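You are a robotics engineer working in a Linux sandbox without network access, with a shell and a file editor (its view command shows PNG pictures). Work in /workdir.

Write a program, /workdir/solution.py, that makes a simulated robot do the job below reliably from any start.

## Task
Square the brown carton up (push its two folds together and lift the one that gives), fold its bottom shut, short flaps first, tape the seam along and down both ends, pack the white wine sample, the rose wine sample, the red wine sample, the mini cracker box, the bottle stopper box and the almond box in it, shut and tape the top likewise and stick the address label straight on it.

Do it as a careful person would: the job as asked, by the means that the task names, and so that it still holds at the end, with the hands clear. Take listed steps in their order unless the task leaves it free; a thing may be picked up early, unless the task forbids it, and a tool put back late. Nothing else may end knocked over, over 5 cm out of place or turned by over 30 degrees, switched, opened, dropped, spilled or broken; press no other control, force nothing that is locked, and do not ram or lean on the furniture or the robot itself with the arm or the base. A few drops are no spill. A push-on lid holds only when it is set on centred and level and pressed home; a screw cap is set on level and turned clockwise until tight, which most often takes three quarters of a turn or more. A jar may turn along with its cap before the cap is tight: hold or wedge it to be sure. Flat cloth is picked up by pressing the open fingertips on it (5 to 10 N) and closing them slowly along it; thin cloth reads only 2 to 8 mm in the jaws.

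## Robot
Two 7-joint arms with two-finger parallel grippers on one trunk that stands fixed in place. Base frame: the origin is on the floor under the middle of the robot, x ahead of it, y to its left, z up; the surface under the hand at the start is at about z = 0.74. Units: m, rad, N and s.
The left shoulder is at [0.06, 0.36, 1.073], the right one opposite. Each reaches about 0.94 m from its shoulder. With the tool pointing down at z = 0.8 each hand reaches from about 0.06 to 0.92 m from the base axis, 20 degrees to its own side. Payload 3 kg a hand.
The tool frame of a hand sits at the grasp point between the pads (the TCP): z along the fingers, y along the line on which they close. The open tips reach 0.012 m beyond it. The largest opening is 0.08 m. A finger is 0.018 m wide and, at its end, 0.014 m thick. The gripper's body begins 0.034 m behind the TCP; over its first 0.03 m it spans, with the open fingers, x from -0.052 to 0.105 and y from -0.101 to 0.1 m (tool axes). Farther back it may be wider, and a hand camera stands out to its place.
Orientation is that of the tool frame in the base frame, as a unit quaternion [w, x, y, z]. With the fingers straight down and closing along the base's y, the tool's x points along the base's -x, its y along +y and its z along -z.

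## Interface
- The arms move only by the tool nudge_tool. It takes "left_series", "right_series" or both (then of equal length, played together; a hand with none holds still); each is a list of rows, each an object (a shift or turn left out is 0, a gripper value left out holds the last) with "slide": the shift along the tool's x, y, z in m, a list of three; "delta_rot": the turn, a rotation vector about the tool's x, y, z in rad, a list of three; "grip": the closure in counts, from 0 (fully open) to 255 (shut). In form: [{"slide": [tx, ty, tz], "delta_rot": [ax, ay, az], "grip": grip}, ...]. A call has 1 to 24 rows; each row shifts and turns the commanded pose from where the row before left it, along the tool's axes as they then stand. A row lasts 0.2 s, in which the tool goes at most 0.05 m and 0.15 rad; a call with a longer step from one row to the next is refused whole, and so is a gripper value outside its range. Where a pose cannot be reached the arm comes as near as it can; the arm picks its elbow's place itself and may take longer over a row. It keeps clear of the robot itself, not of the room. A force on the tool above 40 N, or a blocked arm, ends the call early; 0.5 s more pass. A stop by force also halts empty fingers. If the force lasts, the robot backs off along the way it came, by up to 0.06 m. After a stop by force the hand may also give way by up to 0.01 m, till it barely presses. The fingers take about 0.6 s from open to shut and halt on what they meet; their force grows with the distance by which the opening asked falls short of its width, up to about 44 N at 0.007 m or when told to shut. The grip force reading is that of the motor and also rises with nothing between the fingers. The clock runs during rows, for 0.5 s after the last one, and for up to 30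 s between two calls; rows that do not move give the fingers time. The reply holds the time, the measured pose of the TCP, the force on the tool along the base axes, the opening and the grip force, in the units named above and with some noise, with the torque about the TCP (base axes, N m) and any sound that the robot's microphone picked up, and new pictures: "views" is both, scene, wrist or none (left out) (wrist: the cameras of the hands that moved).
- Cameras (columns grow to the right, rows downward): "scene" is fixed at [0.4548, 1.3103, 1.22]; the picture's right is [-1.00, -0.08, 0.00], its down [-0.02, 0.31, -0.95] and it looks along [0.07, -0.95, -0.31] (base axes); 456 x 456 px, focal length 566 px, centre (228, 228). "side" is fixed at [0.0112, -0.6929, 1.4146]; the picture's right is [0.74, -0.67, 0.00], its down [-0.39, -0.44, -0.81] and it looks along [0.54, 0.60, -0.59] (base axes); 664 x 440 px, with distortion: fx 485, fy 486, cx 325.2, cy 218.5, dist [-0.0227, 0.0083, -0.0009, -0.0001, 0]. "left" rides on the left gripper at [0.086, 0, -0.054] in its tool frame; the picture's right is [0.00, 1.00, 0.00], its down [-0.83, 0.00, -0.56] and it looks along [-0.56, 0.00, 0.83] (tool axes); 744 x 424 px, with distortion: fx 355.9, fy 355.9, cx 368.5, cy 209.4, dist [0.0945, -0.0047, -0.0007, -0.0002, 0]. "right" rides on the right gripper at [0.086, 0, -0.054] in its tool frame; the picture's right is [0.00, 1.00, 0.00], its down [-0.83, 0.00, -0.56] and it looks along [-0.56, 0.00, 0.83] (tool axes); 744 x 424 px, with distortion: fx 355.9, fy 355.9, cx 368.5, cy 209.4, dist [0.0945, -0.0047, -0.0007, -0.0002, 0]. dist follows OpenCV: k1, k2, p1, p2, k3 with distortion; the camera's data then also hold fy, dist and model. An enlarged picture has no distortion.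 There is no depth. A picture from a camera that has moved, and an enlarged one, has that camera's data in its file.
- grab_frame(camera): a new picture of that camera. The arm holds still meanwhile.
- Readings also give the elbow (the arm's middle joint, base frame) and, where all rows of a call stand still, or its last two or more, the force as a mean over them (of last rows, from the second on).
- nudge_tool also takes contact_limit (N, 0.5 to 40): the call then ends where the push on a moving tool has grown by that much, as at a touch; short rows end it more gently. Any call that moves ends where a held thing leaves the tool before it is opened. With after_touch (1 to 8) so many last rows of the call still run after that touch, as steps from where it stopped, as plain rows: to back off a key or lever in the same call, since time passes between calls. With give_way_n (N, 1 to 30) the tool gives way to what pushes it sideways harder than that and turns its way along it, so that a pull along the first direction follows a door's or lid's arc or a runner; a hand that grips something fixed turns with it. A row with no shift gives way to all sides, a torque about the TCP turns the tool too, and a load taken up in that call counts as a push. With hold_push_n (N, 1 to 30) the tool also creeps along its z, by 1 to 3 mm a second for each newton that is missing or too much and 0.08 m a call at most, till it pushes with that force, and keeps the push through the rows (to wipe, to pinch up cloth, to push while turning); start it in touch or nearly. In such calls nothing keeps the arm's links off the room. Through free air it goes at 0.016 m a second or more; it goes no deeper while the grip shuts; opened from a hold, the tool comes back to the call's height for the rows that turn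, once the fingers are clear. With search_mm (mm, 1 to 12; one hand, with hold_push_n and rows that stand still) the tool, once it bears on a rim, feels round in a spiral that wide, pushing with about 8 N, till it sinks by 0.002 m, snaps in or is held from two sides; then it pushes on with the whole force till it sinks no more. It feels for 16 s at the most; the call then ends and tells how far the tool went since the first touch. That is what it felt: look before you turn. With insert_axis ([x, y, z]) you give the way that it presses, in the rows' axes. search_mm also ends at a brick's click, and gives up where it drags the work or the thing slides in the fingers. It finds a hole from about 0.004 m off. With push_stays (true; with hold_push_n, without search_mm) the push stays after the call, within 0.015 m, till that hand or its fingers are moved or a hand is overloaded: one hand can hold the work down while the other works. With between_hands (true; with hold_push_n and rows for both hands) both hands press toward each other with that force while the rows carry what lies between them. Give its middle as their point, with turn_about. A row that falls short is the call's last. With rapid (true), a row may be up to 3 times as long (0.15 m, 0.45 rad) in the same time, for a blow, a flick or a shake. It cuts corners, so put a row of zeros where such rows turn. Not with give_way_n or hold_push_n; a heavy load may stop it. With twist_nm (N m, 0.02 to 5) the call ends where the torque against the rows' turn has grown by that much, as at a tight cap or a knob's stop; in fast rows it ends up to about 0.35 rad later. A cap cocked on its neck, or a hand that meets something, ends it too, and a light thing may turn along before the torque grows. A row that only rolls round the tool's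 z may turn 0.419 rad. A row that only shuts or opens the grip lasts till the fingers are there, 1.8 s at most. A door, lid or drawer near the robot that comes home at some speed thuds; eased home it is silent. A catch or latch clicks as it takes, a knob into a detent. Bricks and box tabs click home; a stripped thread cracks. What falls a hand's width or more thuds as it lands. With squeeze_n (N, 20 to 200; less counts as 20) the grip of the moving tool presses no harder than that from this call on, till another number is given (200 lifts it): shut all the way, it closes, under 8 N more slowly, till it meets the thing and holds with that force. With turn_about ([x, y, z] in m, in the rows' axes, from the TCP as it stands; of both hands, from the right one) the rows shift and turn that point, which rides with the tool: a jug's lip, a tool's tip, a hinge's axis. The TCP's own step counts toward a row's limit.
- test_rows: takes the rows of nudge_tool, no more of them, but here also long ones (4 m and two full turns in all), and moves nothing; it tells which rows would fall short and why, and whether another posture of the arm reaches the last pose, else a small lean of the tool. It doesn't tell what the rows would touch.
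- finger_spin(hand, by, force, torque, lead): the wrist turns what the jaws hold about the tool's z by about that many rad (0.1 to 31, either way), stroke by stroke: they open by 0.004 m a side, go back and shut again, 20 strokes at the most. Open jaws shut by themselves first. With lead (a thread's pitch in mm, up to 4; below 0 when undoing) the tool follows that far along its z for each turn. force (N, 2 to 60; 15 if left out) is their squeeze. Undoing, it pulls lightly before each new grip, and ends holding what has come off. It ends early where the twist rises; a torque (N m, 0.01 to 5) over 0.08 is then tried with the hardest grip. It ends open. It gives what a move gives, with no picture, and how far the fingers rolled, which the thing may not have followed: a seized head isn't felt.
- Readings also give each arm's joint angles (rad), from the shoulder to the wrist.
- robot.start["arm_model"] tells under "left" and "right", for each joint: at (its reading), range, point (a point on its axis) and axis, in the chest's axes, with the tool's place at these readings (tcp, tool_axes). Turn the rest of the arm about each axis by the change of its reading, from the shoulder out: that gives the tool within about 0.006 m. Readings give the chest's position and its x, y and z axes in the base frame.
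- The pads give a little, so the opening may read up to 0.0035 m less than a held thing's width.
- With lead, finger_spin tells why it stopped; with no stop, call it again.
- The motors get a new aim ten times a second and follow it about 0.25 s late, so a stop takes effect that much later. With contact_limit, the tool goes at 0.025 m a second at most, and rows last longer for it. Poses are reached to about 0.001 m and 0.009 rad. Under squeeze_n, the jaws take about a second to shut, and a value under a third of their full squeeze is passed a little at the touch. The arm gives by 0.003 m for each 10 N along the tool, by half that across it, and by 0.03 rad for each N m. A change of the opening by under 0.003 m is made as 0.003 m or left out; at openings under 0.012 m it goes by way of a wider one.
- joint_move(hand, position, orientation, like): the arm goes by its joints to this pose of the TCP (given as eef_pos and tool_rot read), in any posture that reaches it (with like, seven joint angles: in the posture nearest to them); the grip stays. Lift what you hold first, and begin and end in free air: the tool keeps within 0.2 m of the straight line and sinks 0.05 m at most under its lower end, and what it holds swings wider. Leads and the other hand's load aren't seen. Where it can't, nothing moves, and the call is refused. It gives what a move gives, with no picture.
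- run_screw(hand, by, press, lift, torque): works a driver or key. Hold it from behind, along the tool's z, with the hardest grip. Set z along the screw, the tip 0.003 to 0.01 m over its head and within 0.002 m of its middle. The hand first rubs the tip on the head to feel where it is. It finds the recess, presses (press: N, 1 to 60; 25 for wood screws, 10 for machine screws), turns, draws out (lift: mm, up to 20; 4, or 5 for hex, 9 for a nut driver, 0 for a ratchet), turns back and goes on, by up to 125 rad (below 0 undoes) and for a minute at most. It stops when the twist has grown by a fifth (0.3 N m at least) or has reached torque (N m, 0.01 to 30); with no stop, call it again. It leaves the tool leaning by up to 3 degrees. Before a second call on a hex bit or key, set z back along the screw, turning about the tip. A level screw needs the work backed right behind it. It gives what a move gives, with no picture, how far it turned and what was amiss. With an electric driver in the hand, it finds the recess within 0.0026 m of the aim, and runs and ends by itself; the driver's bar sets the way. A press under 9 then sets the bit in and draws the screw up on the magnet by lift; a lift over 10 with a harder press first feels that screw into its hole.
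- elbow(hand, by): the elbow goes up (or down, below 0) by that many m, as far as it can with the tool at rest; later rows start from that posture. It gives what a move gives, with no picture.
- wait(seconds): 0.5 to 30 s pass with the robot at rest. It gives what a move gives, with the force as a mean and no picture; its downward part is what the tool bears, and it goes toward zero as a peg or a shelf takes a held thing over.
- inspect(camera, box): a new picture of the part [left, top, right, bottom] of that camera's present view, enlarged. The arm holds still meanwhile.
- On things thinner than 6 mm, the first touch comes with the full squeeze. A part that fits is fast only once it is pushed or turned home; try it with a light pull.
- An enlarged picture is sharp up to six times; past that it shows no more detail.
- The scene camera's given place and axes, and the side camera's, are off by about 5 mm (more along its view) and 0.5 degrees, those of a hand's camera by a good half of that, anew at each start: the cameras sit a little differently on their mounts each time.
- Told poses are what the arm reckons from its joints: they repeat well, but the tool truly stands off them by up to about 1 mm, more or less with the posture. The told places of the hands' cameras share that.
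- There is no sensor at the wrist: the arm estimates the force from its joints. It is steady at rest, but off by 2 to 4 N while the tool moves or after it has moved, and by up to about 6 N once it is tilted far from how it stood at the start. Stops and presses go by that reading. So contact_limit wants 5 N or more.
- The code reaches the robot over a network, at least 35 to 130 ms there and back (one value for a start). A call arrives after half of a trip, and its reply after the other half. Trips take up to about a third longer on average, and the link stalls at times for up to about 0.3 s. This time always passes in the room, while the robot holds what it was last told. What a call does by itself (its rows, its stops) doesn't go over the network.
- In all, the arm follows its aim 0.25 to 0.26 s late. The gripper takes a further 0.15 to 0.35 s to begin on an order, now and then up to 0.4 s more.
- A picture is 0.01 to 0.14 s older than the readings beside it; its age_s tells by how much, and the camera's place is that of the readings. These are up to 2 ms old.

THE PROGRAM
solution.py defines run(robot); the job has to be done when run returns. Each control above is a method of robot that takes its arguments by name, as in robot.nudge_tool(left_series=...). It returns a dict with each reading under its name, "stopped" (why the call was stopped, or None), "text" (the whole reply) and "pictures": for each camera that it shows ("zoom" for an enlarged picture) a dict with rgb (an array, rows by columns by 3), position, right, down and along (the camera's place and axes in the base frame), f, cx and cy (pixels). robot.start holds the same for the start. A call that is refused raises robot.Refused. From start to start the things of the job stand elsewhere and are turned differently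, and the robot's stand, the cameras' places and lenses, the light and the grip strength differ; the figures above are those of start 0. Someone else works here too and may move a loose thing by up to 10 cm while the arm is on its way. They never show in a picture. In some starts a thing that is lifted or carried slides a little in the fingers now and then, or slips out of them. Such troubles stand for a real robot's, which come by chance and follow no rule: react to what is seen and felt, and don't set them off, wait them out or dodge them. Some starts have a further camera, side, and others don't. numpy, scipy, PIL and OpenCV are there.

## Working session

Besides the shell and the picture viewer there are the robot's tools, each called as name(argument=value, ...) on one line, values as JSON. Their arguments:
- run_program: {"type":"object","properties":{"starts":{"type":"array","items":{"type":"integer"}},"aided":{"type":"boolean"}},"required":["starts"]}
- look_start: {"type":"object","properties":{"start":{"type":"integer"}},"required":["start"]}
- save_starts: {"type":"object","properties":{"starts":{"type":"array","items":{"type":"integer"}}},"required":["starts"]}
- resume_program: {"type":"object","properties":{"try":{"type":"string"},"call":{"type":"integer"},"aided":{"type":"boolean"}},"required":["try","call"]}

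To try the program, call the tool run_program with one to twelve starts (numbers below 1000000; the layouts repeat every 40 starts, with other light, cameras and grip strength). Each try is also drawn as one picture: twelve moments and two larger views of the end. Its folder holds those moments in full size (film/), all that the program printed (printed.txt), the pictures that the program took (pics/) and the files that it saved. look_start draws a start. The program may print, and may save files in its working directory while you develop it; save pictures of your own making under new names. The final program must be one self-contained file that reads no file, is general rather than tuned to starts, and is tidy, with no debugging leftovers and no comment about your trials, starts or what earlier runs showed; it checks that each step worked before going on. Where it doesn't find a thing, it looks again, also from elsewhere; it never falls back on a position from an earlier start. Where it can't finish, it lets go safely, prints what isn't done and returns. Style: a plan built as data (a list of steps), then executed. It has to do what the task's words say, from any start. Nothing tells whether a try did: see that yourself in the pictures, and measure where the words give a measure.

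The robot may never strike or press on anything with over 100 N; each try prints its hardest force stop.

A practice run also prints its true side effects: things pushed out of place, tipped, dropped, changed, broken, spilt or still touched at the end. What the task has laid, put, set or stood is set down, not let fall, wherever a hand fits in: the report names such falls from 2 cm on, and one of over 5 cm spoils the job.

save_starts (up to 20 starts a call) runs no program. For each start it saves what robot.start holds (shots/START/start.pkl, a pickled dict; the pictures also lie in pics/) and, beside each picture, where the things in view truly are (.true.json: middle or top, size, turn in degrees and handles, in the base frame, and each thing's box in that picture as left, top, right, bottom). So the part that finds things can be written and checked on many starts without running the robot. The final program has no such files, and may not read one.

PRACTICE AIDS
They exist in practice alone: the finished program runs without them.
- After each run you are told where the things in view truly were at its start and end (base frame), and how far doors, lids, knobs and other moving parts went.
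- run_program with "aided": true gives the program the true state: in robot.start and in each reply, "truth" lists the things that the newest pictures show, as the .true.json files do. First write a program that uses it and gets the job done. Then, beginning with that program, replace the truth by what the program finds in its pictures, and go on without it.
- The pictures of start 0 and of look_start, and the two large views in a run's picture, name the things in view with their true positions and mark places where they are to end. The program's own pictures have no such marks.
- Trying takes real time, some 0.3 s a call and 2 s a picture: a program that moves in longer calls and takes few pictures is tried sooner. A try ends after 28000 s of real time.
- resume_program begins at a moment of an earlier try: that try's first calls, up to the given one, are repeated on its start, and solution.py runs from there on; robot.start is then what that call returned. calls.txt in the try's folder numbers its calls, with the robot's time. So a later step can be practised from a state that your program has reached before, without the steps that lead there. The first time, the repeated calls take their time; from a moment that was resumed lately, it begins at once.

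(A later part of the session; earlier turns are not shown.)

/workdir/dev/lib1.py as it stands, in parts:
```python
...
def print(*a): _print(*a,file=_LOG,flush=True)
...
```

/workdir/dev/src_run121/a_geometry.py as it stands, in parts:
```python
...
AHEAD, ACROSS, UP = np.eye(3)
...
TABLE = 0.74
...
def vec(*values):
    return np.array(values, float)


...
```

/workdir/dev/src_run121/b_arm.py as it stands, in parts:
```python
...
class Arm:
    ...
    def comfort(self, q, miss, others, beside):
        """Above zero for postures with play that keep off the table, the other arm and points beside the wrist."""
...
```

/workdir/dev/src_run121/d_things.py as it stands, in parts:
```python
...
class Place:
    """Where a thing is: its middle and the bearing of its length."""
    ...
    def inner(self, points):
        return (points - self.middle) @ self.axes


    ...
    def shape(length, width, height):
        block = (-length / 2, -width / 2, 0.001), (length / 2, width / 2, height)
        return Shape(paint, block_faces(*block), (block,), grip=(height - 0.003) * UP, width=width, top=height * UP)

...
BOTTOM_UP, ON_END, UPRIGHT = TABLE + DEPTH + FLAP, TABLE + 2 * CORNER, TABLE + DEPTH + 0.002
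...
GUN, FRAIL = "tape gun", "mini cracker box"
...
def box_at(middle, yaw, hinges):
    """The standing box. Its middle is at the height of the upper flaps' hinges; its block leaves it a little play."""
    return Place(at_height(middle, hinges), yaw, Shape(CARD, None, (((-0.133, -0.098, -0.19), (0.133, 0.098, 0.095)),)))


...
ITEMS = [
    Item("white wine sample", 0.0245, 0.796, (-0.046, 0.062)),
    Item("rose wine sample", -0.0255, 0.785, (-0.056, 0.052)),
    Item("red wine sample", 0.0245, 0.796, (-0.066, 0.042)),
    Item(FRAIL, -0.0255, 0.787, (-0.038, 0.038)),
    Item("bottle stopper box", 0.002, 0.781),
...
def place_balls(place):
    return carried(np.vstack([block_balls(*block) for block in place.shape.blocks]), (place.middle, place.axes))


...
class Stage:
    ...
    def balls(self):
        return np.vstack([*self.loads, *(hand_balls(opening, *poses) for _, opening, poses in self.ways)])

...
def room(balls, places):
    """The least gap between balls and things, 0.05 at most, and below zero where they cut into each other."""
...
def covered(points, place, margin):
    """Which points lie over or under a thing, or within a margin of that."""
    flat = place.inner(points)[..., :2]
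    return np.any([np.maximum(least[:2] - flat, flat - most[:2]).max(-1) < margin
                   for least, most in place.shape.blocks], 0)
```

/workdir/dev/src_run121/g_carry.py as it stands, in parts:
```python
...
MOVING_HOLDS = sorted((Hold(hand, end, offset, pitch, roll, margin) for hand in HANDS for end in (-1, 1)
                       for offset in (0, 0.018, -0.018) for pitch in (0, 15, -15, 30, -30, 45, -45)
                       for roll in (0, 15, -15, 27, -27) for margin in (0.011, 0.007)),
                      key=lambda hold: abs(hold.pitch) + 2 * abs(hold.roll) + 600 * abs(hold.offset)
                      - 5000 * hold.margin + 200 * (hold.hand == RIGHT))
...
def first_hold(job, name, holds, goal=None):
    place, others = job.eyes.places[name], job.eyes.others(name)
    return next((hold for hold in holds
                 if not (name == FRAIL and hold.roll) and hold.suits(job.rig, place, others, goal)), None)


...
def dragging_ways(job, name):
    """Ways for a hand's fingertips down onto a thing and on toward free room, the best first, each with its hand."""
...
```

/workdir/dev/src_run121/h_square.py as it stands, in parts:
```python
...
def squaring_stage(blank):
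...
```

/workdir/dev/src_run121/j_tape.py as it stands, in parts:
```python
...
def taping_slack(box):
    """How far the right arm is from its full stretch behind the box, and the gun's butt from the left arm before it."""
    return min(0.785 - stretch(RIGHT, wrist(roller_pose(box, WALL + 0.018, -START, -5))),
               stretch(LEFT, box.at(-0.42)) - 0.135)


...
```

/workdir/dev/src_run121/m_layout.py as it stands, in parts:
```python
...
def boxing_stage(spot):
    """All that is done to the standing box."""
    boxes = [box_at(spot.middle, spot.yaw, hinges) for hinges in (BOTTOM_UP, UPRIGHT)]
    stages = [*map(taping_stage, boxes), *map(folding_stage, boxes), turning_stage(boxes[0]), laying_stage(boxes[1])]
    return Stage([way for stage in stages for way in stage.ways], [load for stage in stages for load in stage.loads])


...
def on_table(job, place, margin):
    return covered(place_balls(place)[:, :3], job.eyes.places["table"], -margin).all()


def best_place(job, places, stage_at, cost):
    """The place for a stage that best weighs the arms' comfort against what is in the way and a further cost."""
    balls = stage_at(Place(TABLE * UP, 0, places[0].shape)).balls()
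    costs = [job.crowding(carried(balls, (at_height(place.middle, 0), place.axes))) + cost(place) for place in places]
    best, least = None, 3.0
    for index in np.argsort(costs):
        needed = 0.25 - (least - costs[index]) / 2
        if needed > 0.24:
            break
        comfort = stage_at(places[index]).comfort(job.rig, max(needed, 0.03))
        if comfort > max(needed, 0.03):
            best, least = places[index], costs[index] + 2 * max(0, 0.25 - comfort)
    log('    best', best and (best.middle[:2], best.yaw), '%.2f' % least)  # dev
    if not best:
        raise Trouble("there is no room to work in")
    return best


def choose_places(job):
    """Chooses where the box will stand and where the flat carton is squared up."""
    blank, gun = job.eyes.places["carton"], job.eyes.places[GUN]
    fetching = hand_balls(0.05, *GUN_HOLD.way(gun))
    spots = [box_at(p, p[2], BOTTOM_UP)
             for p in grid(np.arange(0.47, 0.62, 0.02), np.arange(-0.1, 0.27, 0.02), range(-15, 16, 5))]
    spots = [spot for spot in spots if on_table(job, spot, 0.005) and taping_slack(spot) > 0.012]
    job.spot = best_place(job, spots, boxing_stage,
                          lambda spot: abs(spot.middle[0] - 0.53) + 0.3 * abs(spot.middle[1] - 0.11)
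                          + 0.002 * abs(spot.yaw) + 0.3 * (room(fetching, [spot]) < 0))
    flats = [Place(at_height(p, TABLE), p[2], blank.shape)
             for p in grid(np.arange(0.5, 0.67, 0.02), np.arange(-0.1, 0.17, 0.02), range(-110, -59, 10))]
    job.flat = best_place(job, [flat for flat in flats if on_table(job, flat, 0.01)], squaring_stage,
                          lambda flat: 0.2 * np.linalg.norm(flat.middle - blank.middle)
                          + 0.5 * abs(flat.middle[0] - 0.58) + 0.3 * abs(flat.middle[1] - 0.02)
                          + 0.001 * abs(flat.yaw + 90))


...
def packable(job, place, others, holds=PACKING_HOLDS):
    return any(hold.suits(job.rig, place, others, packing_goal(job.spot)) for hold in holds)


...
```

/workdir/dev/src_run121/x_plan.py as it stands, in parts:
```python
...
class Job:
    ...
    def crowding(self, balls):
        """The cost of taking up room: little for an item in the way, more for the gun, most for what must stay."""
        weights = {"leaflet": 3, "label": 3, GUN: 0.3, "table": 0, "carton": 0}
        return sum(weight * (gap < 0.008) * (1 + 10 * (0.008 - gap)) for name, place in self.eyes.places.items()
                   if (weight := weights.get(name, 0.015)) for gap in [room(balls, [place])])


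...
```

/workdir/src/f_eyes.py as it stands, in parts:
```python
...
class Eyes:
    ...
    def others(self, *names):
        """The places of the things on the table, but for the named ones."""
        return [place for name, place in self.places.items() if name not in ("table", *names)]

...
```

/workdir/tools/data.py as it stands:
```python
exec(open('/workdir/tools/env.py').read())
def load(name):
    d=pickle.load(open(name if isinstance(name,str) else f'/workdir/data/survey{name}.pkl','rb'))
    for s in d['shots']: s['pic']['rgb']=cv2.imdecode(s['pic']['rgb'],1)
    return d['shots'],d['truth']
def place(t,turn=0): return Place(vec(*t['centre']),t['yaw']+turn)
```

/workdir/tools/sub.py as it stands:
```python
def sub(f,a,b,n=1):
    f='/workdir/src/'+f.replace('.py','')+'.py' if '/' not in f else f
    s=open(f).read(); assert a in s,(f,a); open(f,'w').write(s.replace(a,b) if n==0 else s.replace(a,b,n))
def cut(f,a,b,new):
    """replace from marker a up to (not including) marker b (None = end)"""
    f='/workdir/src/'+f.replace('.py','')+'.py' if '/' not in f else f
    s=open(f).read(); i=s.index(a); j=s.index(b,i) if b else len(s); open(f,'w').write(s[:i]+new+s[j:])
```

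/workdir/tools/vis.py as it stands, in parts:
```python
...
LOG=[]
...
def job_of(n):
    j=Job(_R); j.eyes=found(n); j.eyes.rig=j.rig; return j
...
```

View /workdir/view/a.png

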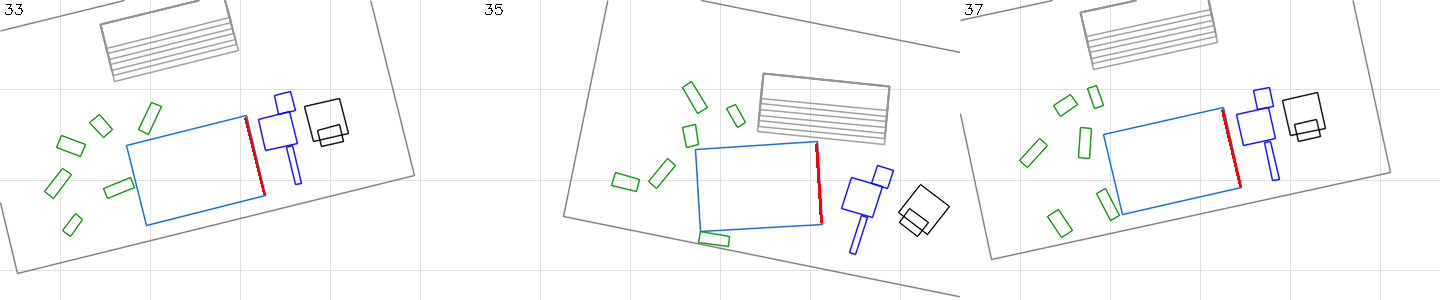

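```bash
cd /workdir; sed -n '/^def covered/,/^def /p;/^def room/,/^def /p;/^def place_balls/,/^def /p;/^def gaps/,/^def /p' src/*.py; grep -n "on_table" src/*.py; sed -n '/^def dragging_ways/,/^def take/p' src/g_carry.py | head -120
```

```text
def place_balls(place):
    return carried(np.vstack([block_balls(*block) for block in place.shape.blocks]), (place.middle, place.axes))


@dataclass
class Stage:
    """What a part of the job takes: ways of the hands, each as (hand, opening, poses), and balls for what they move."""
    ways: list
    loads: list = ()

    def balls(self):
        return np.vstack([*self.loads, *(hand_balls(opening, *poses) for _, opening, poses in self.ways)])

    def comfort(self, rig, needed=0.0):
        """The least comfort of the arms, or the first that is less than needed."""
        least = np.inf
        for hand, _, poses in self.ways:
            least = min(least, rig.comfort(hand, poses))
            if least < needed:
                break
        return least


def room(balls, places):
def room(balls, places):
    """The least gap between balls and things, 0.05 at most, and below zero where they cut into each other."""
    gap = 0.05
    for place in places:
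        near = balls[np.hypot(balls[:, 0] - place.middle[0], balls[:, 1] - place.middle[1])
                     < place.shape.size.max() + 0.06]
        points = place.inner(near[:, :3])
        for least, most in place.shape.blocks:
            x, y, z = np.maximum(least - points, points - most).T
            outside = np.sqrt(np.maximum(x, 0) ** 2 + np.maximum(y, 0) ** 2 + np.maximum(z, 0) ** 2)
            gap = (outside + np.minimum(np.maximum(np.maximum(x, y), z), 0) - near[:, 3]).min(initial=gap)
    return gap


def behind(points, place, eye):
def covered(points, place, margin):
    """Which points lie over or under a thing, or within a margin of that."""
    flat = place.inner(points)[..., :2]
    return np.any([np.maximum(least[:2] - flat, flat - most[:2]).max(-1) < margin
                   for least, most in place.shape.blocks], 0)


# ---------------------------------------------------------------- pictures
# A thing is known by its paint and its faces, which are flat and have four corners each.

def tones(rgb):
src/m_layout.py:16:def on_table(job, place, margin):
src/m_layout.py:44:    spots = [spot for spot in spots if on_table(job, spot, 0.005) and taping_slack(spot) > 0.012]
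src/m_layout.py:50:    job.flat = best_place(job, [flat for flat in flats if on_table(job, flat, 0.01)], squaring_stage,
src/m_layout.py:77:                 if on_table(job, place, 0.025) and room(place_balls(place), others) > gap
def dragging_ways(job, name):
    """Ways for a hand's fingertips down onto a thing and on toward free room, the best first, each with its hand."""
    place, others = job.eyes.places[name], job.eyes.others(name)
    top, underside = place.outer(place.shape.top + TIP * UP), place.shape.underside
    haven = vec(0.55, job.gun_home.middle[1] if name == GUN else 0.45, TABLE)
    directions = [heading(place.yaw + angle) for angle in range(0, 360, 45)]
    shifts = ([0.1 * way for way in directions[2::4]] if underside
              else [r * way for r in (0.1, 0.05) for way in directions])
    hands = sorted(HANDS, key=lambda hand: SIDE[hand] * (job.box.middle - top)[1])

    def merit(shift):
        stops = [replace(place, middle=place.middle + share * shift) for share in (0.3, 0.6, 0.9)]
        gaps = [room(place_balls(stop), others) for stop in stops]
        handy = place.shape.width and not underside and any(hold.suits(job.rig, stops[-1], others)
                                                            for hold in PLAIN_HOLDS)
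        tried = sum(math.dist(top + shift, point) < 0.025 for point in job.dragged)
        return (gaps[-1] + 3 * np.minimum(gaps, 0).sum() - 0.6 * math.dist(top + shift, haven) + 0.08 * handy
                - 0.04 * tried + 0.4 * underside * shift @ place.across)

    for shift in sorted(shifts, key=merit, reverse=True)[:5]:
        for hand, lean, toward, camera in product(hands, (0, 20, 35, 45), directions, directions):
            first = top, leaning(toward, lean, camera)
            if (lean or toward is directions[0]) and 0.335 < stretch(hand, wrist(first)) < 0.82:
                poses = [*rising(hand, first, FREE)[::-1], moved(first, 0.09 * UP), first, moved(first, shift)]
                if (covered(poses[-1][0], job.eyes.places["table"], -0.05)
                        and room(carried(HAND_BALLS, first), [place]) > 0
                        and room(hand_balls(0, *in_steps(poses, 0.04, 1)), others) > -0.008
                        and job.rig.comfort(hand, poses) > 0.1):
                    yield hand, poses


def drag_thing(job, name):
    """Draws a thing that no hand can take toward free room. Tells whether there was a way to try that."""
    rig = job.rig
    for hand, poses in dragging_ways(job, name):
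        _, over, near, first, last = poses
        log('    drag', name, hand, first[0], last[0], first[1][:, 2])  # dev
        job.dragged += first[0], last[0]
        rig.rest(OTHER[hand])
        rig.rise(hand, FREE)
        rig.grip({hand: 0})
        rig.swing(hand, *poses)
        rig.move(hand, over, near, pace=0.02)
        if rig.move(hand, (at_height(first[0], TABLE + 0.022), first[1]), pace=0.002, touch=6):
            rig.shift(hand, last[0] - first[0], pace=0.005, hold_push_n=-7 * first[1][2, 2])
        rig.shift(hand, -0.03 * first[1][:, 2])
        job.eyes.locate(name)
        return True
    return False
```

```bash
cd /workdir; cat > /tmp/g6.py <<'E'
exec(open('/workdir/tools/vis.py').read())
for n in eval(sys.argv[1]):
    j=job_of(n); T=j.eyes.places['table']; print(n, T.middle, T.yaw)
    for yaw in (-10,-5,0):
      for y in (.08,.12,.16,.2,.24):
        o=[]
        for over in (.01,.02,.03):
            x=next(x for x in np.arange(.45,.8,.002) if on_table(j,box_at((x,y),yaw,BOTTOM_UP),-over)); s=box_at((x,y),yaw,BOTTOM_UP); st=boxing_stage(s)
            c=[j.rig.comfort(h,p) for h,_,p in st.ways] if over==.02 else [0]
            o.append('x%.3f slack %.3f/%.3f c%.2f@%d'%(x,taping_slack(s),taping_slack(box_at((x,y),yaw,UPRIGHT)),min(c),np.argmin(c)))
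        print(yaw,y,' | '.join(o))
E
export OMP_NUM_THREADS=1; python3 /tmp/g6.py [37] > /tmp/o37 & python3 /tmp/g6.py [33] > /tmp/o33; wait; cat /tmp/o37 /tmp/o33
```

```text
37 [0.871 0.116 0.74 ] 12.295017158184294
-10 0.08 x0.624 slack 0.038/0.038 c0.00@0 | x0.614 slack 0.048/0.048 c-1.54@2 | x0.604 slack 0.058/0.058 c0.00@0
-10 0.12 x0.616 slack 0.035/0.035 c0.00@0 | x0.606 slack 0.044/0.044 c0.24@6 | x0.596 slack 0.054/0.054 c0.00@0
-10 0.16 x0.606 slack 0.031/0.031 c0.00@0 | x0.596 slack 0.040/0.040 c0.20@0 | x0.586 slack 0.035/0.035 c0.00@0
-10 0.2 x0.598 slack 0.017/0.017 c0.00@0 | x0.588 slack 0.009/0.009 c0.15@0 | x0.578 slack 0.001/0.001 c0.00@0
-10 0.24 x0.590 slack -0.009/-0.009 c0.00@0 | x0.580 slack -0.019/-0.019 c0.09@0 | x0.568 slack -0.030/-0.030 c0.00@0
-5 0.08 x0.620 slack 0.018/0.018 c0.00@0 | x0.610 slack 0.027/0.027 c-0.28@2 | x0.600 slack 0.037/0.037 c0.00@0
-5 0.12 x0.612 slack 0.014/0.014 c0.00@0 | x0.602 slack 0.023/0.023 c0.27@7 | x0.590 slack 0.035/0.035 c0.00@0
-5 0.16 x0.602 slack 0.009/0.009 c0.00@0 | x0.592 slack 0.019/0.019 c0.27@7 | x0.582 slack 0.028/0.028 c0.00@0
-5 0.2 x0.594 slack 0.001/0.001 c0.00@0 | x0.584 slack 0.010/0.010 c0.27@7 | x0.574 slack 0.020/0.020 c0.00@0
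-5 0.24 x0.586 slack -0.009/-0.009 c0.00@0 | x0.574 slack -0.008/-0.008 c0.24@0 | x0.564 slack -0.015/-0.015 c0.00@0
0 0.08 x0.614 slack -0.000/-0.000 c0.00@0 | x0.604 slack 0.009/0.009 c0.16@0 | x0.594 slack 0.019/0.019 c0.00@0
0 0.12 x0.606 slack -0.005/-0.005 c0.00@0 | x0.596 slack 0.004/0.004 c0.22@7 | x0.586 slack 0.014/0.014 c0.00@0
0 0.16 x0.598 slack -0.012/-0.012 c0.00@0 | x0.586 slack -0.000/-0.000 c0.22@7 | x0.576 slack 0.009/0.009 c0.00@0
0 0.2 x0.588 slack -0.018/-0.018 c0.00@0 | x0.578 slack -0.009/-0.009 c0.22@7 | x0.568 slack -0.000/-0.000 c0.00@0
0 0.24 x0.580 slack -0.029/-0.029 c0.00@0 | x0.570 slack -0.020/-0.020 c-2.16@1 | x0.560 slack -0.011/-0.011 c0.00@0
33 [0.839 0.176 0.74 ] 13.827524150541564
-10 0.08 x0.608 slack 0.054/0.054 c0.00@0 | x0.598 slack 0.063/0.063 c0.12@2 | x0.588 slack 0.073/0.073 c0.00@0
-10 0.12 x0.598 slack 0.052/0.052 c0.00@0 | x0.588 slack 0.061/0.061 c0.24@0 | x0.578 slack 0.062/0.062 c0.00@0
-10 0.16 x0.588 slack 0.036/0.036 c0.00@0 | x0.578 slack 0.029/0.029 c0.16@0 | x0.568 slack 0.023/0.023 c0.00@0
-10 0.2 x0.578 slack 0.001/0.001 c0.00@0 | x0.568 slack -0.007/-0.007 c0.10@0 | x0.558 slack -0.014/-0.014 c0.00@0
-10 0.24 x0.568 slack -0.030/-0.030 c0.00@0 | x0.558 slack -0.038/-0.038 c0.05@0 | x0.548 slack -0.047/-0.047 c0.00@0
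-5 0.08 x0.604 slack 0.033/0.033 c0.00@0 | x0.594 slack 0.043/0.043 c0.16@0 | x0.584 slack 0.052/0.052 c0.00@0
-5 0.12 x0.594 slack 0.031/0.031 c0.00@0 | x0.584 slack 0.040/0.040 c0.26@1 | x0.574 slack 0.050/0.050 c0.00@0
-5 0.16 x0.584 slack 0.026/0.026 c0.00@0 | x0.574 slack 0.035/0.035 c0.30@7 | x0.564 slack 0.045/0.045 c0.00@0
-5 0.2 x0.574 slack 0.020/0.020 c0.00@0 | x0.564 slack 0.015/0.015 c0.25@0 | x0.554 slack 0.010/0.010 c0.00@0
-5 0.24 x0.564 slack -0.015/-0.015 c0.00@0 | x0.554 slack -0.022/-0.022 c0.20@0 | x0.544 slack -0.029/-0.029 c0.00@0
0 0.08 x0.598 slack 0.015/0.015 c0.00@0 | x0.588 slack 0.024/0.024 c0.12@0 | x0.578 slack 0.034/0.034 c0.00@0
0 0.12 x0.588 slack 0.012/0.012 c0.00@0 | x0.578 slack 0.021/0.021 c0.20@0 | x0.568 slack 0.031/0.031 c0.00@0
0 0.16 x0.580 slack 0.005/0.005 c0.00@0 | x0.568 slack 0.016/0.016 c0.25@7 | x0.558 slack 0.025/0.025 c0.00@0
0 0.2 x0.570 slack -0.002/-0.002 c0.00@0 | x0.558 slack 0.009/0.009 c0.25@7 | x0.548 slack 0.018/0.018 c0.00@0
0 0.24 x0.560 slack -0.011/-0.011 c0.00@0 | x0.550 slack -0.003/-0.003 c0.24@7 | x0.538 slack -0.002/-0.002 c0.00@0
```

```bash
cd /workdir; cat > /tmp/e.py <<'E'
exec(open('tools/sub.py').read())
sub('m_layout','''def on_table(job, place, margin):
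    return covered(place_balls(place)[:, :3], job.eyes.places["table"], -margin).all()
''','''def overhang(job, place):
    """How far a thing stands out over the table's edge; below zero if it keeps clear of it."""
    table = job.eyes.places["table"]
    (least, most), points = table.shape.blocks[0], table.inner(place_balls(place)[:, :3])
    return np.maximum(least - points, points - most)[:, :2].max()
''')
sub('m_layout','''    balls = stage_at(Place(TABLE * UP, 0, places[0].shape)).balls()
''','''    balls = places and stage_at(Place(TABLE * UP, 0, places[0].shape)).balls()
''')
sub('m_layout','''np.arange(0.47, 0.62, 0.02), np.arange(-0.1, 0.27, 0.02), range(-15, 16, 5))]
    spots = [spot for spot in spots if on_table(job, spot, 0.005) and taping_slack(spot) > 0.012]''',
'''np.arange(0.47, 0.66, 0.02), np.arange(-0.1, 0.27, 0.02), range(-15, 16, 5))]
    spots = [spot for spot in spots if overhang(job, spot) < 0.025 and taping_slack(spot) > 0.012]''')
sub('m_layout','''                          + 0.002 * abs(spot.yaw) + 0.3 * (room(fetching, [spot]) < 0))''',
'''                          + 0.002 * abs(spot.yaw) + 0.3 * (room(fetching, [spot]) < 0)
                          + 10 * max(0, overhang(job, spot) + 0.005))''')
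sub('m_layout','''if on_table(job, flat, 0.01)]''','''if overhang(job, flat) < -0.01]''')
sub('m_layout','''if on_table(job, place, 0.025) and''','''if overhang(job, place) < -0.025 and''')
E
python3 /tmp/e.py; grep -n '"table"' src/d_things.py src/f_eyes.py; cat tools/data.py | head -20
cat > /tmp/g8.py <<'E'
exec(open('/workdir/tools/vis.py').read())
for n in eval(sys.argv[1]):
    j=job_of(n); LOG.clear()
    try: choose_places(j)
    except Trouble as t: print(t)
    print(n,LOG, j.spot and overhang(j,j.spot))
E
export OMP_NUM_THREADS=1; python3 /tmp/g8.py [37] > /tmp/o37 2>&1 & python3 /tmp/g8.py [33] > /tmp/o33 2>&1; wait; cat /tmp/o37 /tmp/o33
```

```text
src/d_things.py:144:    "table": [Shape(((-0.55, 0.5), (-0.05, 0.05), (-0.06, 0.06)), block_faces(*TABLE_TOP), (TABLE_TOP,),
src/f_eyes.py:85:    middle, shape = block_balls((0.45, -0.55, TABLE), (0.9, 0.55, TABLE), 0.015)[None, :, :3], SHAPES["table"][0]
src/f_eyes.py:149:        return [place for name, place in self.places.items() if name not in ("table", *names)]
src/f_eyes.py:164:            if "table" in self.places:
src/f_eyes.py:165:                chart.painted *= covered(chart.points, self.places["table"], 0.005)
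exec(open('/workdir/tools/env.py').read())
def load(name):
    d=pickle.load(open(name if isinstance(name,str) else f'/workdir/data/survey{name}.pkl','rb'))
    for s in d['shots']: s['pic']['rgb']=cv2.imdecode(s['pic']['rgb'],1)
    return d['shots'],d['truth']
def place(t,turn=0): return Place(vec(*t['centre']),t['yaw']+turn)
37 [('    best', (array([0.61, 0.2 ]), np.float64(-10.0)), '0.26'), ('    best', (array([0.66, 0.  ]), np.float64(-80.0)), '0.46')] -0.002624636498882005
there is no room to work in
33 [('    best', (array([0.61, 0.16]), np.float64(-10.0)), '0.13'), ('    best', None, '3.00')] -0.012346614466773487
```

```bash
cd /workdir; cat src/h_square.py; grep -n '"carton"' src/d_things.py; sed -n 108,116p src/d_things.py
```

```text
# ---------------------------------------------------------------- squaring the carton up
# The flat carton's length points at the fold that gives; its bottom flaps are then on the right.

def drag_way(blank, goal, cost):
    """Places through which the flat carton goes to a goal, turning where the cost of the room it takes is least."""
    yaws = np.append(blank.yaw, span(blank.yaw, blank.yaw + wrap(goal.yaw - blank.yaw), 8))

    def way(via):
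        first, last = ([a + (b - a) * share for share in span(0, 1, 0.03 / (0.001 + np.linalg.norm(b - a)))]
                       for a, b in ((blank.middle, via), (via, goal.middle)))
        stops = [(p, yaws[0]) for p in first] + [(via, yaw) for yaw in yaws[1:]] + [(p, yaws[-1]) for p in last]
        return [Place(*stop, blank.shape) for stop in stops]

    def trouble(via):
        detour = np.linalg.norm(via - blank.middle) + np.linalg.norm(via - goal.middle)
        return cost(np.vstack(list(map(place_balls, way(via))))) + 0.1 * detour

    vias = (blank.middle + goal.middle) / 2 + grid(np.linspace(-0.09, 0.09, 7), np.linspace(-0.06, 0.06, 5), 0)
    return way(min(vias, key=trouble))


def dragging_points(way):
    """For each hand, its fingertip's points on the flat carton along as much of a way as the arms can follow."""
    def followed(along, across, first):
        points = []
        for place in way:
            angle = first + place.yaw - way[0].yaw
            pair = [place.at(along, across) + 0.115 * SIDE[hand] * heading(angle) for hand in HANDS]
            if (abs(angle - 90) > 30 or max(map(stretch, HANDS, pair)) > 0.77
                    or (np.abs(place.inner(pair)) > (0.16, 0.125, 1)).any()):
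                break
            points.append(pair)
        return points

    choices = sorted(grid(np.linspace(-0.12, 0.12, 13), np.linspace(-0.1, 0.1, 11), range(62, 119, 7)),
                     key=lambda choice: math.hypot(*choice[:2]) + 0.0003 * abs(choice[2] - 90))
    points = max((followed(*choice) for choice in choices), key=len)
    if len(points) < 2:
        raise Trouble("the carton is out of reach")
    return dict(zip(HANDS, zip(*points)))


def drag_carton(job):
    """Slides and turns the flat carton, under a fingertip of each hand, to where the hands have room at its folds."""
    rig = job.rig

    def poses(part, height):
        return {hand: [(p + height * UP, leaning(SIDE[hand] * ACROSS, 5, SIDE[hand] * ACROSS))
                       for p in points[hand][part]]
                for hand in HANDS}

    for _ in range(6):
        blank = job.eyes.locate("carton", *job.eyes.watch(Place(job.box.middle, 0), *HANDS))
        if np.linalg.norm(blank.middle - job.flat.middle) < 0.008 and abs(wrap(blank.yaw - job.flat.yaw)) < 3:
            return blank
        points = dragging_points([blank] + drag_way(blank, job.flat, job.crowding))
        rig.grip({LEFT: 0, RIGHT: 0})
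        rig.follow(poses(slice(1), 0.2))
        rig.follow(poses(slice(1), 0.036), pace=0.02)
        rig.follow(poses(slice(1), 0.018), pace=0.002, pressing=True)
        rig.follow(poses(slice(1, None), 0.018), pace=0.008, pressing=True)
        rig.follow(poses(slice(-1, None), 0.26))
    raise Trouble("the carton does not slide")


def stop_pose(blank, angle=0):
    """The left hand that stops one fold, leaning back and giving way as the wall beside it rises to an angle."""
    height, lean = (np.interp(angle, [35, 60, 104], values) for values in ([0.0143, 0.0155, 0.038], [3, 8, 20]))
    along = np.interp(angle, [73, 104], [-0.22, -0.246])
    return blank.at(along, 0, height), leaning(-blank.along, lean, -blank.along)


def push_pose(blank):
    """The right hand, ready to push at the fold that gives."""
    return blank.at(0.223, 0, 0.014), leaning(-blank.along, 5, blank.along)


def corner_pose(hinge, x, angle, press):
    """The lifting hand on the rising corner, when the wall under it stands at an angle on its hinge."""
    rotation = leaning(-x, np.interp(angle, [32, 70, 95], [5, 40, 45]), x)
    corner = hinge + (0.17 - press) * (x * cos(angle) + UP * sin(angle)) + 0.002 * UP
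    return corner + rotation @ vec(0.0095, 0, np.interp(angle, [32, 60], [-0.004, 0.002])), rotation


def foot_slide(angle):
    """How far the carton's foot has slid away from the stop when its walls stand at an angle."""
    return np.interp(angle, [55, 70, 90, 104, 134], [0, 0.017, 0.018, 0.019, 0.065])


def raising_pose(hinge, x, angle):
    return corner_pose(hinge + foot_slide(angle) * x, x, angle, np.interp(angle, [105, 125], [0.004, 0.002]))


def tipping_way(tube):
    """The right hand's way to the upper bottom flap of the lying carton (three poses), and on till it hangs."""
    x, y = tube.along, tube.across
    p, rotation = tube.at(0, -0.115), aimed(y, x)
    tipped = [(p + UP * np.interp(a, [0, 20, 50, 90], [0.06, 0.14, 0.2, 0.16]) + y * 0.1 * a / 90,
               turn(-x, a) @ rotation)
              for a in (0, 10, 20, 35, 50, 70, 90)]
    return [(p - 0.06 * y + 0.12 * UP, turn(-x, 40) @ rotation), (p - 0.05 * y, rotation), (p, rotation)] + tipped


def squaring_stage(blank):
    stop, push = moved(stop_pose(blank), -0.008 * blank.along), moved(push_pose(blank), 0.004 * blank.along)
    raising = [raising_pose(blank.at(0.015), blank.along, angle) for angle in (32, 70, 104, 120, 134)]
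    return Stage([(RIGHT, 0.048, [moved(push, 0.1 * UP), push, *raising]),
                  (RIGHT, 0.048, tipping_way(Place(blank.at(-0.02, 0, 0.17), blank.yaw))),
                  (LEFT, 0.048, [stop, stop_pose(blank, 100)])],
                 [place_balls(blank)])


def come_to_folds(rig, blank, stop, push):
    wide = {LEFT: moved(stop, -0.012 * blank.along), RIGHT: moved(push, 0.007 * blank.along)}
    rig.grip({LEFT: 0.048, RIGHT: 0.048})
    rig.swing(RIGHT, (at_height(push[0], 1.035), push[1]), push, *squaring_stage(blank).ways[0][2][2:])
    rig.swing(LEFT, moved(stop, 0.28 * UP), stop)
    rig.follow({hand: [moved(wide[hand], 0.05 * UP)] for hand in HANDS})
    rig.follow({LEFT: [wide[LEFT], stop], RIGHT: [wide[RIGHT], push]}, pace=0.004)
    for _ in range(3):  # the folds lock if the stop is a little too high
        if abs(rig.pose(LEFT)[0][2] - stop[0][2]) > 0.0008:
            rig.move(LEFT, stop)


def squeeze_folds(rig, blank):
    """Pushes the folds together and lifts the one that gives to 32 degrees. Tells where the wall under it is hinged."""
    x = blank.along
    if not rig.shift(RIGHT, -0.045 * x, pace=0.002, touch=8):
        raise Trouble("the folds were not met")
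    rig.shift(RIGHT, -0.008 * x + 0.006 * UP, pace=0.002, pressing=True)
    for _ in range(3):
        rig.shift(RIGHT, -0.003 * x, pace=0.002, pressing=True)
    fold = rig.pose(RIGHT)[0], push_pose(blank)[1]
    rig.move(RIGHT, *(moved(fold, 0.17 * (x * (cos(a) - cos(5)) + UP * (sin(a) - sin(5))) - x * 0.008 * (1 - a / 34))
                      for a in span(5, 32, 3.3)), pressing=True)
    return at_height(rig.pose(LEFT)[0], TABLE + 0.003) + 0.25 * x


def raise_fold(rig, blank, hinge, angle):
    """Takes the walls from an angle well past upright, holds them there and lets them spring back to square."""
    x, angles = blank.along, span(angle, 104, 3)
    rig.follow({RIGHT: [raising_pose(hinge, x, a) for a in angles], LEFT: [stop_pose(blank, a) for a in angles]},
               pressing=True)
    rig.shift(LEFT, -0.01 * x + 0.02 * UP, -0.1 * x + 0.15 * UP, -0.05 * x + 0.1 * UP)
    rig.move(RIGHT, *(raising_pose(hinge, x, a) for a in span(104, 134, 3)), pressing=True)
    rig.wait(3)
    rig.move(RIGHT, *(corner_pose(hinge + 0.063 * x, x, a, np.interp(a, [100, 130], [-0.003, 0]))
                      for a in span(134, 78, 3)),
             pressing=True)
    rig.shift(RIGHT, 0.05 * x + 0.05 * UP, 0.08 * UP)


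def square_up(job):
    rig, eyes = job.rig, job.eyes
    tube, angle = eyes.tube(job.box) if job.squeezed else (None, 0)
    if angle < 7:
        blank = drag_carton(job)
        come_to_folds(rig, blank, stop_pose(blank), push_pose(blank))
        job.squeezed = True
        raise_fold(rig, blank, squeeze_folds(rig, blank), 32)
    elif angle < 72:
        hinge = at_height(tube.at(0.107 - 0.17 * cos(angle) - foot_slide(angle)), TABLE + 0.003)
        blank = eyes.places["carton"] = Place(at_height(hinge - 0.022 * tube.along, TABLE), tube.yaw, job.box.shape)
        corner = raising_pose(hinge, tube.along, angle)
        clear_items(job, busy_room(squaring_stage(blank)), [item.name for item in ITEMS])
        come_to_folds(rig, blank, stop_pose(blank, angle), moved(corner, 0.035 * tube.along))
        rig.move(RIGHT, corner, pace=0.003, pressing=True)
        raise_fold(rig, blank, hinge, angle)
    job.tube, angle = eyes.tube(job.box)
    if angle < 72:
        raise Trouble("the carton does not stay open")


def stand_up(job):
    rig, spot = job.rig, job.spot
    tube, job.tube = job.tube or job.eyes.tube(job.box)[0], None
    over, before, grasp, *tipping = tipping_way(tube)
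    down = spot.at(-0.01, -WIDTH / 2, 0.065), aimed(-UP, -spot.along)
    rig.grip({LEFT: OPEN, RIGHT: 0.048})
    rig.rest(LEFT)
    rig.swing(RIGHT, over, before, grasp, *tipping, down)
    rig.move(RIGHT, before)
    rig.move(RIGHT, grasp, pace=0.02)
    rig.grip({RIGHT: 0}, squeeze=200)
    try:
        if rig.width(RIGHT) < 0.0012:
            raise Trouble("the flap was not caught")
        rig.move(RIGHT, *tipping, moved(down, 0.075 * UP), moved(down, 0.015 * UP), gently=True, pace=0.03, swing=0.1)
        rig.move(RIGHT, moved(down, -0.008 * UP), pace=0.002, touch=6)
    finally:
        rig.grip({RIGHT: 0.03})
    job.eyes.places["carton"] = spot
    rig.shift(RIGHT, 0.1 * UP)
146:    "carton": [Shape(CARD, block_faces(*BLANK), (((-0.205, -0.137, 0), (0.205, 0.137, 0.013)),), range(0, 180, 4))],
    top = middle + (0.12 * rotation[:, 0] + 0.03 * UP if slope else 0.008 * UP)
    return Shape(RED, bar, (bounds(bar),), range(yaw, yaw + 180, 10), 0.1, top=top)


LENGTH, WIDTH, DEPTH, FLAP = 0.241, 0.172, 0.101, 0.086
CORNER = LENGTH / 2 + 0.002
BOTTOM_UP, ON_END, UPRIGHT = TABLE + DEPTH + FLAP, TABLE + 2 * CORNER, TABLE + DEPTH + 0.002
GRIP, HANDLE_END, PLATE_EDGE = vec(-0.036, -0.018, 0.043), vec(-0.135, -0.018, 0.027), vec(-0.036, 0.008, 0.002)
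SPOOL, ROLLER, ROLLER_RADIUS = vec(0.036, 0.009, 0.029), vec(0.141, -0.0505, 0.029), 0.012
```

```bash
cd /workdir; cat > /tmp/g9.py <<'E'
exec(open('/workdir/tools/vis.py').read())
for n in eval(sys.argv[1]):
    j=job_of(n); b=j.box; print(n,b.middle,b.yaw,overhang(j,b))
    for yaw in (-90,-80,-70):
      for y in (-.05,0,.05,.1,.15,.2):
        o=[]
        for over in (-.01,.01,.03):
            x=next(x for x in np.arange(.45,.8,.002) if overhang(j,Place(vec(x,y,TABLE),yaw,b.shape))<over); s=Place(vec(x,y,TABLE),yaw,b.shape); st=squaring_stage(s)
            c=[j.rig.comfort(h,p) for h,_,p in st.ways]
            o.append('x%.3f crowd %.2f c%.2f@%d'%(x,j.crowding(st.balls()),min(c),np.argmin(c)))
        print(yaw,y,' | '.join(o))
E
export OMP_NUM_THREADS=1; python3 /tmp/g9.py [37] > /tmp/o37 2>&1 & python3 /tmp/g9.py [33] > /tmp/o33 2>&1; wait; cat /tmp/o37 /tmp/o33
```

```text
37 [0.662 0.09  0.74 ] -77.29680249556392 -0.05221365811969897
-90 -0.05 x0.690 crowd 3.61 c0.06@0 | x0.670 crowd 3.48 c0.34@0 | x0.650 crowd 0.36 c0.45@0
-90 0 x0.680 crowd 0.38 c-14.32@0 | x0.660 crowd 0.36 c-0.90@0 | x0.638 crowd 0.36 c0.13@0
-90 0.05 x0.668 crowd 0.38 c-13.71@0 | x0.648 crowd 0.36 c-14.44@0 | x0.628 crowd 0.36 c-13.10@0
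-90 0.1 x0.658 crowd 0.35 c-13.18@0 | x0.638 crowd 0.34 c-13.39@0 | x0.618 crowd 0.32 c-12.91@0
-90 0.15 x0.648 crowd 0.04 c-12.13@0 | x0.626 crowd 0.03 c-13.14@0 | x0.606 crowd 0.02 c-12.48@0
-90 0.2 x0.636 crowd 0.04 c-13.77@0 | x0.616 crowd 0.04 c-13.06@0 | x0.596 crowd 0.04 c-12.54@0
-80 -0.05 x0.658 crowd 3.50 c0.35@1 | x0.638 crowd 0.36 c0.38@1 | x0.616 crowd 0.36 c0.34@1
-80 0 x0.646 crowd 0.36 c0.44@1 | x0.626 crowd 0.38 c0.45@1 | x0.606 crowd 0.38 c0.43@1
-80 0.05 x0.636 crowd 0.35 c-0.14@0 | x0.616 crowd 0.37 c0.16@0 | x0.594 crowd 0.37 c0.39@0
-80 0.1 x0.624 crowd 0.02 c-15.43@0 | x0.604 crowd 0.02 c-13.58@0 | x0.584 crowd 0.02 c-1.40@0
-80 0.15 x0.614 crowd 0.04 c-11.78@0 | x0.594 crowd 0.04 c-14.11@0 | x0.574 crowd 0.03 c-14.49@0
-80 0.2 x0.604 crowd 0.04 c-11.31@0 | x0.582 crowd 0.04 c-12.17@0 | x0.562 crowd 0.03 c-13.32@0
-70 -0.05 x0.676 crowd 4.20 c-0.68@1 | x0.656 crowd 4.20 c-0.07@1 | x0.636 crowd 4.20 c0.07@1
-70 0 x0.666 crowd 4.06 c0.14@1 | x0.644 crowd 3.92 c0.17@1 | x0.624 crowd 3.56 c0.20@1
-70 0.05 x0.654 crowd 0.40 c0.24@1 | x0.634 crowd 0.39 c0.26@1 | x0.614 crowd 0.39 c0.29@1
-70 0.1 x0.644 crowd 0.35 c-13.18@0 | x0.622 crowd 0.35 c-0.80@0 | x0.602 crowd 0.33 c0.07@0
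-70 0.15 x0.632 crowd 0.37 c-8.52@0 | x0.612 crowd 0.38 c-16.63@0 | x0.592 crowd 0.34 c-11.81@0
-70 0.2 x0.622 crowd 0.04 c-12.76@0 | x0.602 crowd 0.03 c-14.25@0 | x0.580 crowd 0.02 c-15.42@0
33 [0.631 0.145 0.74 ] -76.00454369138596 -0.052922073305441186
-90 -0.05 x0.682 crowd 4.42 c0.20@0 | x0.662 crowd 4.42 c0.41@0 | x0.640 crowd 4.32 c0.45@0
-90 0 x0.670 crowd 3.83 c-3.35@0 | x0.648 crowd 3.67 c-0.06@0 | x0.628 crowd 3.45 c0.25@0
-90 0.05 x0.658 crowd 0.37 c-14.64@0 | x0.636 crowd 0.38 c-5.10@0 | x0.616 crowd 0.37 c-6.60@0
-90 0.1 x0.644 crowd 0.38 c-9.29@0 | x0.624 crowd 0.40 c-13.42@0 | x0.604 crowd 0.38 c-13.89@0
-90 0.15 x0.632 crowd 0.38 c-13.02@0 | x0.612 crowd 0.37 c-11.60@0 | x0.592 crowd 0.32 c-9.27@0
-90 0.2 x0.620 crowd 0.03 c-13.19@0 | x0.600 crowd 0.02 c-12.89@0 | x0.578 crowd 0.02 c-12.64@0
-80 -0.05 x0.650 crowd 4.42 c0.36@1 | x0.628 crowd 4.42 c0.36@1 | x0.608 crowd 4.22 c0.32@1
-80 0 x0.636 crowd 3.37 c0.43@1 | x0.616 crowd 0.36 c0.45@0 | x0.596 crowd 0.36 c0.41@1
-80 0.05 x0.624 crowd 0.39 c0.07@0 | x0.604 crowd 0.36 c0.28@0 | x0.584 crowd 0.36 c0.45@0
-80 0.1 x0.612 crowd 0.38 c-4.37@0 | x0.592 crowd 0.37 c-3.68@0 | x0.570 crowd 0.34 c-0.14@0
-80 0.15 x0.600 crowd 0.33 c-14.19@0 | x0.580 crowd 0.02 c-14.58@0 | x0.558 crowd 0.02 c-14.09@0
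-80 0.2 x0.588 crowd 0.02 c-13.72@0 | x0.566 crowd 0.02 c-13.19@0 | x0.546 crowd 0.02 c-10.19@0
-70 -0.05 x0.658 crowd 4.42 c-0.10@1 | x0.636 crowd 4.42 c0.07@1 | x0.616 crowd 4.33 c0.09@1
-70 0 x0.644 crowd 4.20 c0.17@1 | x0.624 crowd 4.20 c0.20@1 | x0.604 crowd 4.04 c0.23@1
-70 0.05 x0.632 crowd 4.15 c0.27@1 | x0.612 crowd 3.86 c0.29@1 | x0.592 crowd 0.36 c0.32@1
-70 0.1 x0.620 crowd 0.43 c-0.19@0 | x0.600 crowd 0.38 c0.09@0 | x0.580 crowd 0.35 c0.26@0
-70 0.15 x0.608 crowd 0.35 c-16.56@0 | x0.588 crowd 0.33 c-6.23@0 | x0.566 crowd 0.02 c-4.90@0
-70 0.2 x0.596 crowd 0.35 c-14.82@0 | x0.576 crowd 0.33 c-9.68@0 | x0.554 crowd 0.02 c-15.28@0
```

```bash
cd /workdir; cat > /tmp/e.py <<'E'
exec(open('tools/sub.py').read())
sub('m_layout','''if overhang(job, flat) < -0.01]''','''if overhang(job, flat) < 0.035]''')
sub('m_layout','''                          + 0.001 * abs(flat.yaw + 90))''','''                          + 0.001 * abs(flat.yaw + 90) + 10 * max(0, overhang(job, flat) + 0.01))''')
E
python3 /tmp/e.py
cat > /tmp/g10.py <<'E'
exec(open('/workdir/tools/vis.py').read())
j=job_of(35); j.gun_home=j.eyes.places[GUN]; choose_places(j); print(LOG)
box=box_at(j.spot.middle,j.spot.yaw,UPRIGHT)
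for i in ITEMS:
    p=j.eyes.places[i.name]; print(i.name,p.middle,round(p.yaw),packable(j,p,j.eyes.others(i.name)+[box]),first_hold(j,i.name,MOVING_HOLDS), overhang(j,p), room(place_balls(p),[j.box]))
for k,(h,poses) in zip(range(3),dragging_ways(j,'bottle stopper box')): print(h,poses[-2][0],poses[-1][0],poses[-1][1][:,2])
E
export OMP_NUM_THREADS=1; python3 tools/p3.py [37,33] > /tmp/o37 2>&1 & python3 /tmp/g10.py > /tmp/o33 2>&1; wait; cat /tmp/o37 /tmp/o33
```

```text
37 13s 0.61 0.20 -10 0.64 0.02 -80 whi^8 red^8 bot/-15/0^7 tapR^14 d1 | G^25(c0.20)^25m | G^25^25 lab 35 c0.44
33 11s 0.61 0.16 -10 0.62 0.04 -80 whi^8 red^9 tapR^14 d1 | G^26^25m | G^25^25 lab 20 c0.45
[('    best', (array([0.57, 0.16]), np.float64(0.0)), '0.11'), ('    best', (array([ 0.56, -0.08]), np.float64(-90.0)), '0.07')]
white wine sample [0.621 0.193 0.74 ] 140 False Hold(hand='left', end=1, offset=0, pitch=0, roll=0, margin=0.011) -0.15387895461099985 0.05
rose wine sample [0.402 0.019 0.74 ] 82 True Hold(hand='left', end=1, offset=0, pitch=0, roll=0, margin=0.011) -0.004954560250838902 0.001360935696569395
red wine sample [0.875 0.084 0.74 ] 31 False Hold(hand='left', end=-1, offset=-0.018, pitch=-15, roll=-15, margin=0.011) -0.27421021327665485 0.05
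mini cracker box [0.592 0.314 0.74 ] 75 False Hold(hand='left', end=-1, offset=0, pitch=0, roll=0, margin=0.011) -0.13034341561011725 0.05
bottle stopper box [ 0.814 -0.054  0.74 ] 30 False None -0.318532369605315 0.05
almond box [0.747 0.098 0.74 ] 10 False Hold(hand='left', end=-1, offset=0, pitch=0, roll=0, margin=0.011) -0.3086628342110115 0.014148521006657921
left [ 0.814 -0.054  0.784] [0.764 0.033 0.784] [ 0.283 -0.499 -0.819]
left [ 0.814 -0.054  0.784] [0.764 0.033 0.784] [ 0.283 -0.499 -0.819]
left [ 0.814 -0.054  0.784] [0.764 0.033 0.784] [ 0.283 -0.499 -0.819]
```

```bash
cd /workdir; export OMP_NUM_THREADS=1; python3 tools/final.py; cp solution.py dev/final_122.py; rm -rf dev/src_run122; cp -r src dev/src_run122; python3 tools/p3.py "range(0,40,2)" > /tmp/oa 2>&1 & python3 tools/p3.py "range(1,40,2)" > /tmp/ob 2>&1; wait; sort -n /tmp/oa /tmp/ob
```

```text
undefined []
unused []
2471 lines; 0 over 120; longest 120
0 11s 0.53 0.18 0 0.60 0.08 -70 whi^8 ros^8 d1 | G^25^25 | G^25^25 lab 0 c0.45
1 34s 0.53 0.18 0 0.58 -0.02 -100 whi^7 ros^8 red^8 min^8 d1 | G^25^25 | G^25^25 lab 0 c0.45
2 22s 0.55 0.16 -5 0.62 0.04 -70 ros^8 bot/-30/0^8 alm/0/-15^8 d1 | G^25^25 | G^25^25 lab 0 c0.45
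3 11s 0.53 0.20 0 0.56 0.04 -90 tapR^9 d1 | G^25^25m | G^25^25 lab 0 c0.45
4 15s 0.55 0.16 0 0.58 0.00 -80 whi^9 red^8 alm^7 d1 | G^25^25 | G^25^25 lab 20 c0.36
5 14s 0.57 0.14 0 0.56 0.08 -80 whi^9 red/-15/-15^8 d1 | G^25^25 | G^25^25 lab 0 c0.45
6 18s 0.53 0.16 0 0.54 0.02 -100 whi^9 ros/15/0^8 min^7 d1 | G^25^25 | G^25^25 lab 0 c0.45
7 21s 0.55 0.16 0 0.58 -0.06 -100 whi^8 ros/15/-15^8 red^8 bot^7 d1 | G^25^25 | G^25^25 lab 0 c0.45
8 12s 0.53 0.16 0 0.50 0.12 -80 whi/0/15^9 ros/15/0^8 d1 | G^25^25 | G^25^25 lab 0 c0.45
9 15s 0.53 0.18 0 0.58 0.04 -90 whi^8 ros/-15/15^8 tapR^14 d2 | G^25^25m | G^25^25 lab 0 c0.26
10 17s 0.55 0.16 0 0.62 0.10 -60 d1 | G^25^25 | G^25^25 lab 0 c0.45
11 18s 0.53 0.16 0 0.56 0.02 -80 whi^8 ros^8 bot^7 d1 | G^25^25 | G^25^25 lab 0 c0.45
12 33s 0.53 0.16 0 0.58 -0.02 -90 whi^7 ros^8 min^7 bot^7 alm^8 d3 | G^25^25 | G^25^25 lab 20 c0.30
13 24s 0.57 0.14 0 0.58 0.02 -90 ros^7 bot/0/-15^8 alm^8 d1 | G^25^25 | G^25^25 lab 0 c0.45
14 8s 0.55 0.20 0 0.58 0.06 -80 tapR^14 d2 | G^25^25m | G^25^25m lab 0 c0.45
15 8s 0.57 0.14 0 0.58 0.06 -80 whi^8 min^7 d1 | G^25^25 | G^25^25 lab 20 c0.45
16 23s 0.53 0.18 0 0.58 0.04 -70 whi^8 min/-30/0^7 bot^8 d1 | G^25^25 | G^25^25 lab 0 c0.45
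17 16s 0.55 0.16 0 0.56 0.06 -90 whi^8 min^8 d1 | G^25^25 | G^25^25 lab 0 c0.45
18 17s 0.57 0.14 0 0.58 -0.06 -90 whi^7 ros^8 red^8 alm^7 d1 | G^25^25 | G^25^25 lab 0 c0.45
19 12s 0.53 0.18 0 0.58 0.10 -70 whi^8 ros^8 bot^8 d1 | G^25^25 | G^25^25 lab 0 c0.45
20 20s 0.59 0.12 -5 0.58 -0.06 -90 red/-15/0^7 min^8 bot^7 d1 | G^25^25 | G^25^25 lab 0 c0.45
21 13s 0.61 0.12 -5 0.62 0.00 -90 whi^8 red^7 tapR^9 d1 | G^25^25m | G^25^25 lab 0 c0.45
22 12s 0.53 0.18 0 0.58 0.04 -90 ros^8 tapR^9 d1 | G^25^25m | G^25^25 lab 0 c0.45
23 17s 0.53 0.16 0 0.50 0.06 -90 whi^8 red^8 d1 | G^25^25 | G^25^25 lab 0 c0.45
24 8s 0.51 0.22 5 0.60 0.08 -70 red^9 tapR^9 d1 | G^25^25m | G^25^25 lab 0 c0.45
25 21s 0.59 0.12 -5 0.60 0.00 -90 whi^7 redR^7 red^8 alm^8 ros^9 bot^8 d1 | G^25^25 | G^25^25 lab 0 c0.45
26 9s 0.57 0.16 0 0.60 0.04 -80 red/0/-15^8 bot^8 d1 | G^25^25 | G^25^25 lab 35 c0.33
27 28s 0.59 0.12 -10 0.58 -0.06 -110 ros^8 red/-30/-27^8 min^7 alm^8 d1 | G^25^25 | G^25^25 lab 0 c0.45
28 25s 0.53 0.18 0 0.60 -0.02 -100 ros^8 min^7 bot^7 d2 | G^25^25 | G^25^25 lab 0 c0.45
29 10s 0.55 0.20 0 0.60 0.02 -80 whi^8 tapR^14 d2 | G^25^25m | G^25^25 lab 0 c0.45
30 11s 0.53 0.22 0 0.52 0.08 -90 whi/15/0^8 tapR^14 d1 | G^25^25m | G^25^25 lab 0 c0.45
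31 12s 0.53 0.18 0 0.58 0.02 -90 whi^8 ros^8 d1 | G^25^25 | G^25^25 lab 0 c0.43
32 14s 0.53 0.18 0 0.58 0.00 -90 whi^9 tapR^9 d2 | G^25^25m | G^25^25 lab 0 c0.45
33 11s 0.61 0.16 -10 0.62 0.04 -80 whi^8 red^9 tapR^14 d1 | G^26^25m | G^25^25 lab 20 c0.45
34 11s 0.53 0.16 0 0.52 0.08 -80 whi/-15/0^8 d1 | G^25^25 | G^25^25 lab 0 c0.45
35 28s whi^8 ros^7 red/-15/-15^8 min^8 alm^7 DRAG bottle stopper box hold None
36 20s 0.57 0.14 0 0.54 0.04 -100 whi^8 red^8 alm/-15/0^8 d1 | G^25^25 | G^25^25 lab 0 c0.45
37 14s 0.61 0.20 -10 0.64 0.02 -80 whi^8 red^8 bot/-15/0^7 tapR^14 d1 | G^25(c0.20)^25m | G^25^25 lab 35 c0.44
38 13s 0.55 0.16 0 0.58 0.00 -100 tapR^9 d1 | G^25^25m | G^25^25 lab 0 c0.45
39 43s 0.53 0.18 0 0.58 -0.04 -90 whi/-15/0^8 ros^8 red^7 min^8 bot^7 alm^7 d1 | G^25^25 | G^25^25 lab 0 c0.35
```

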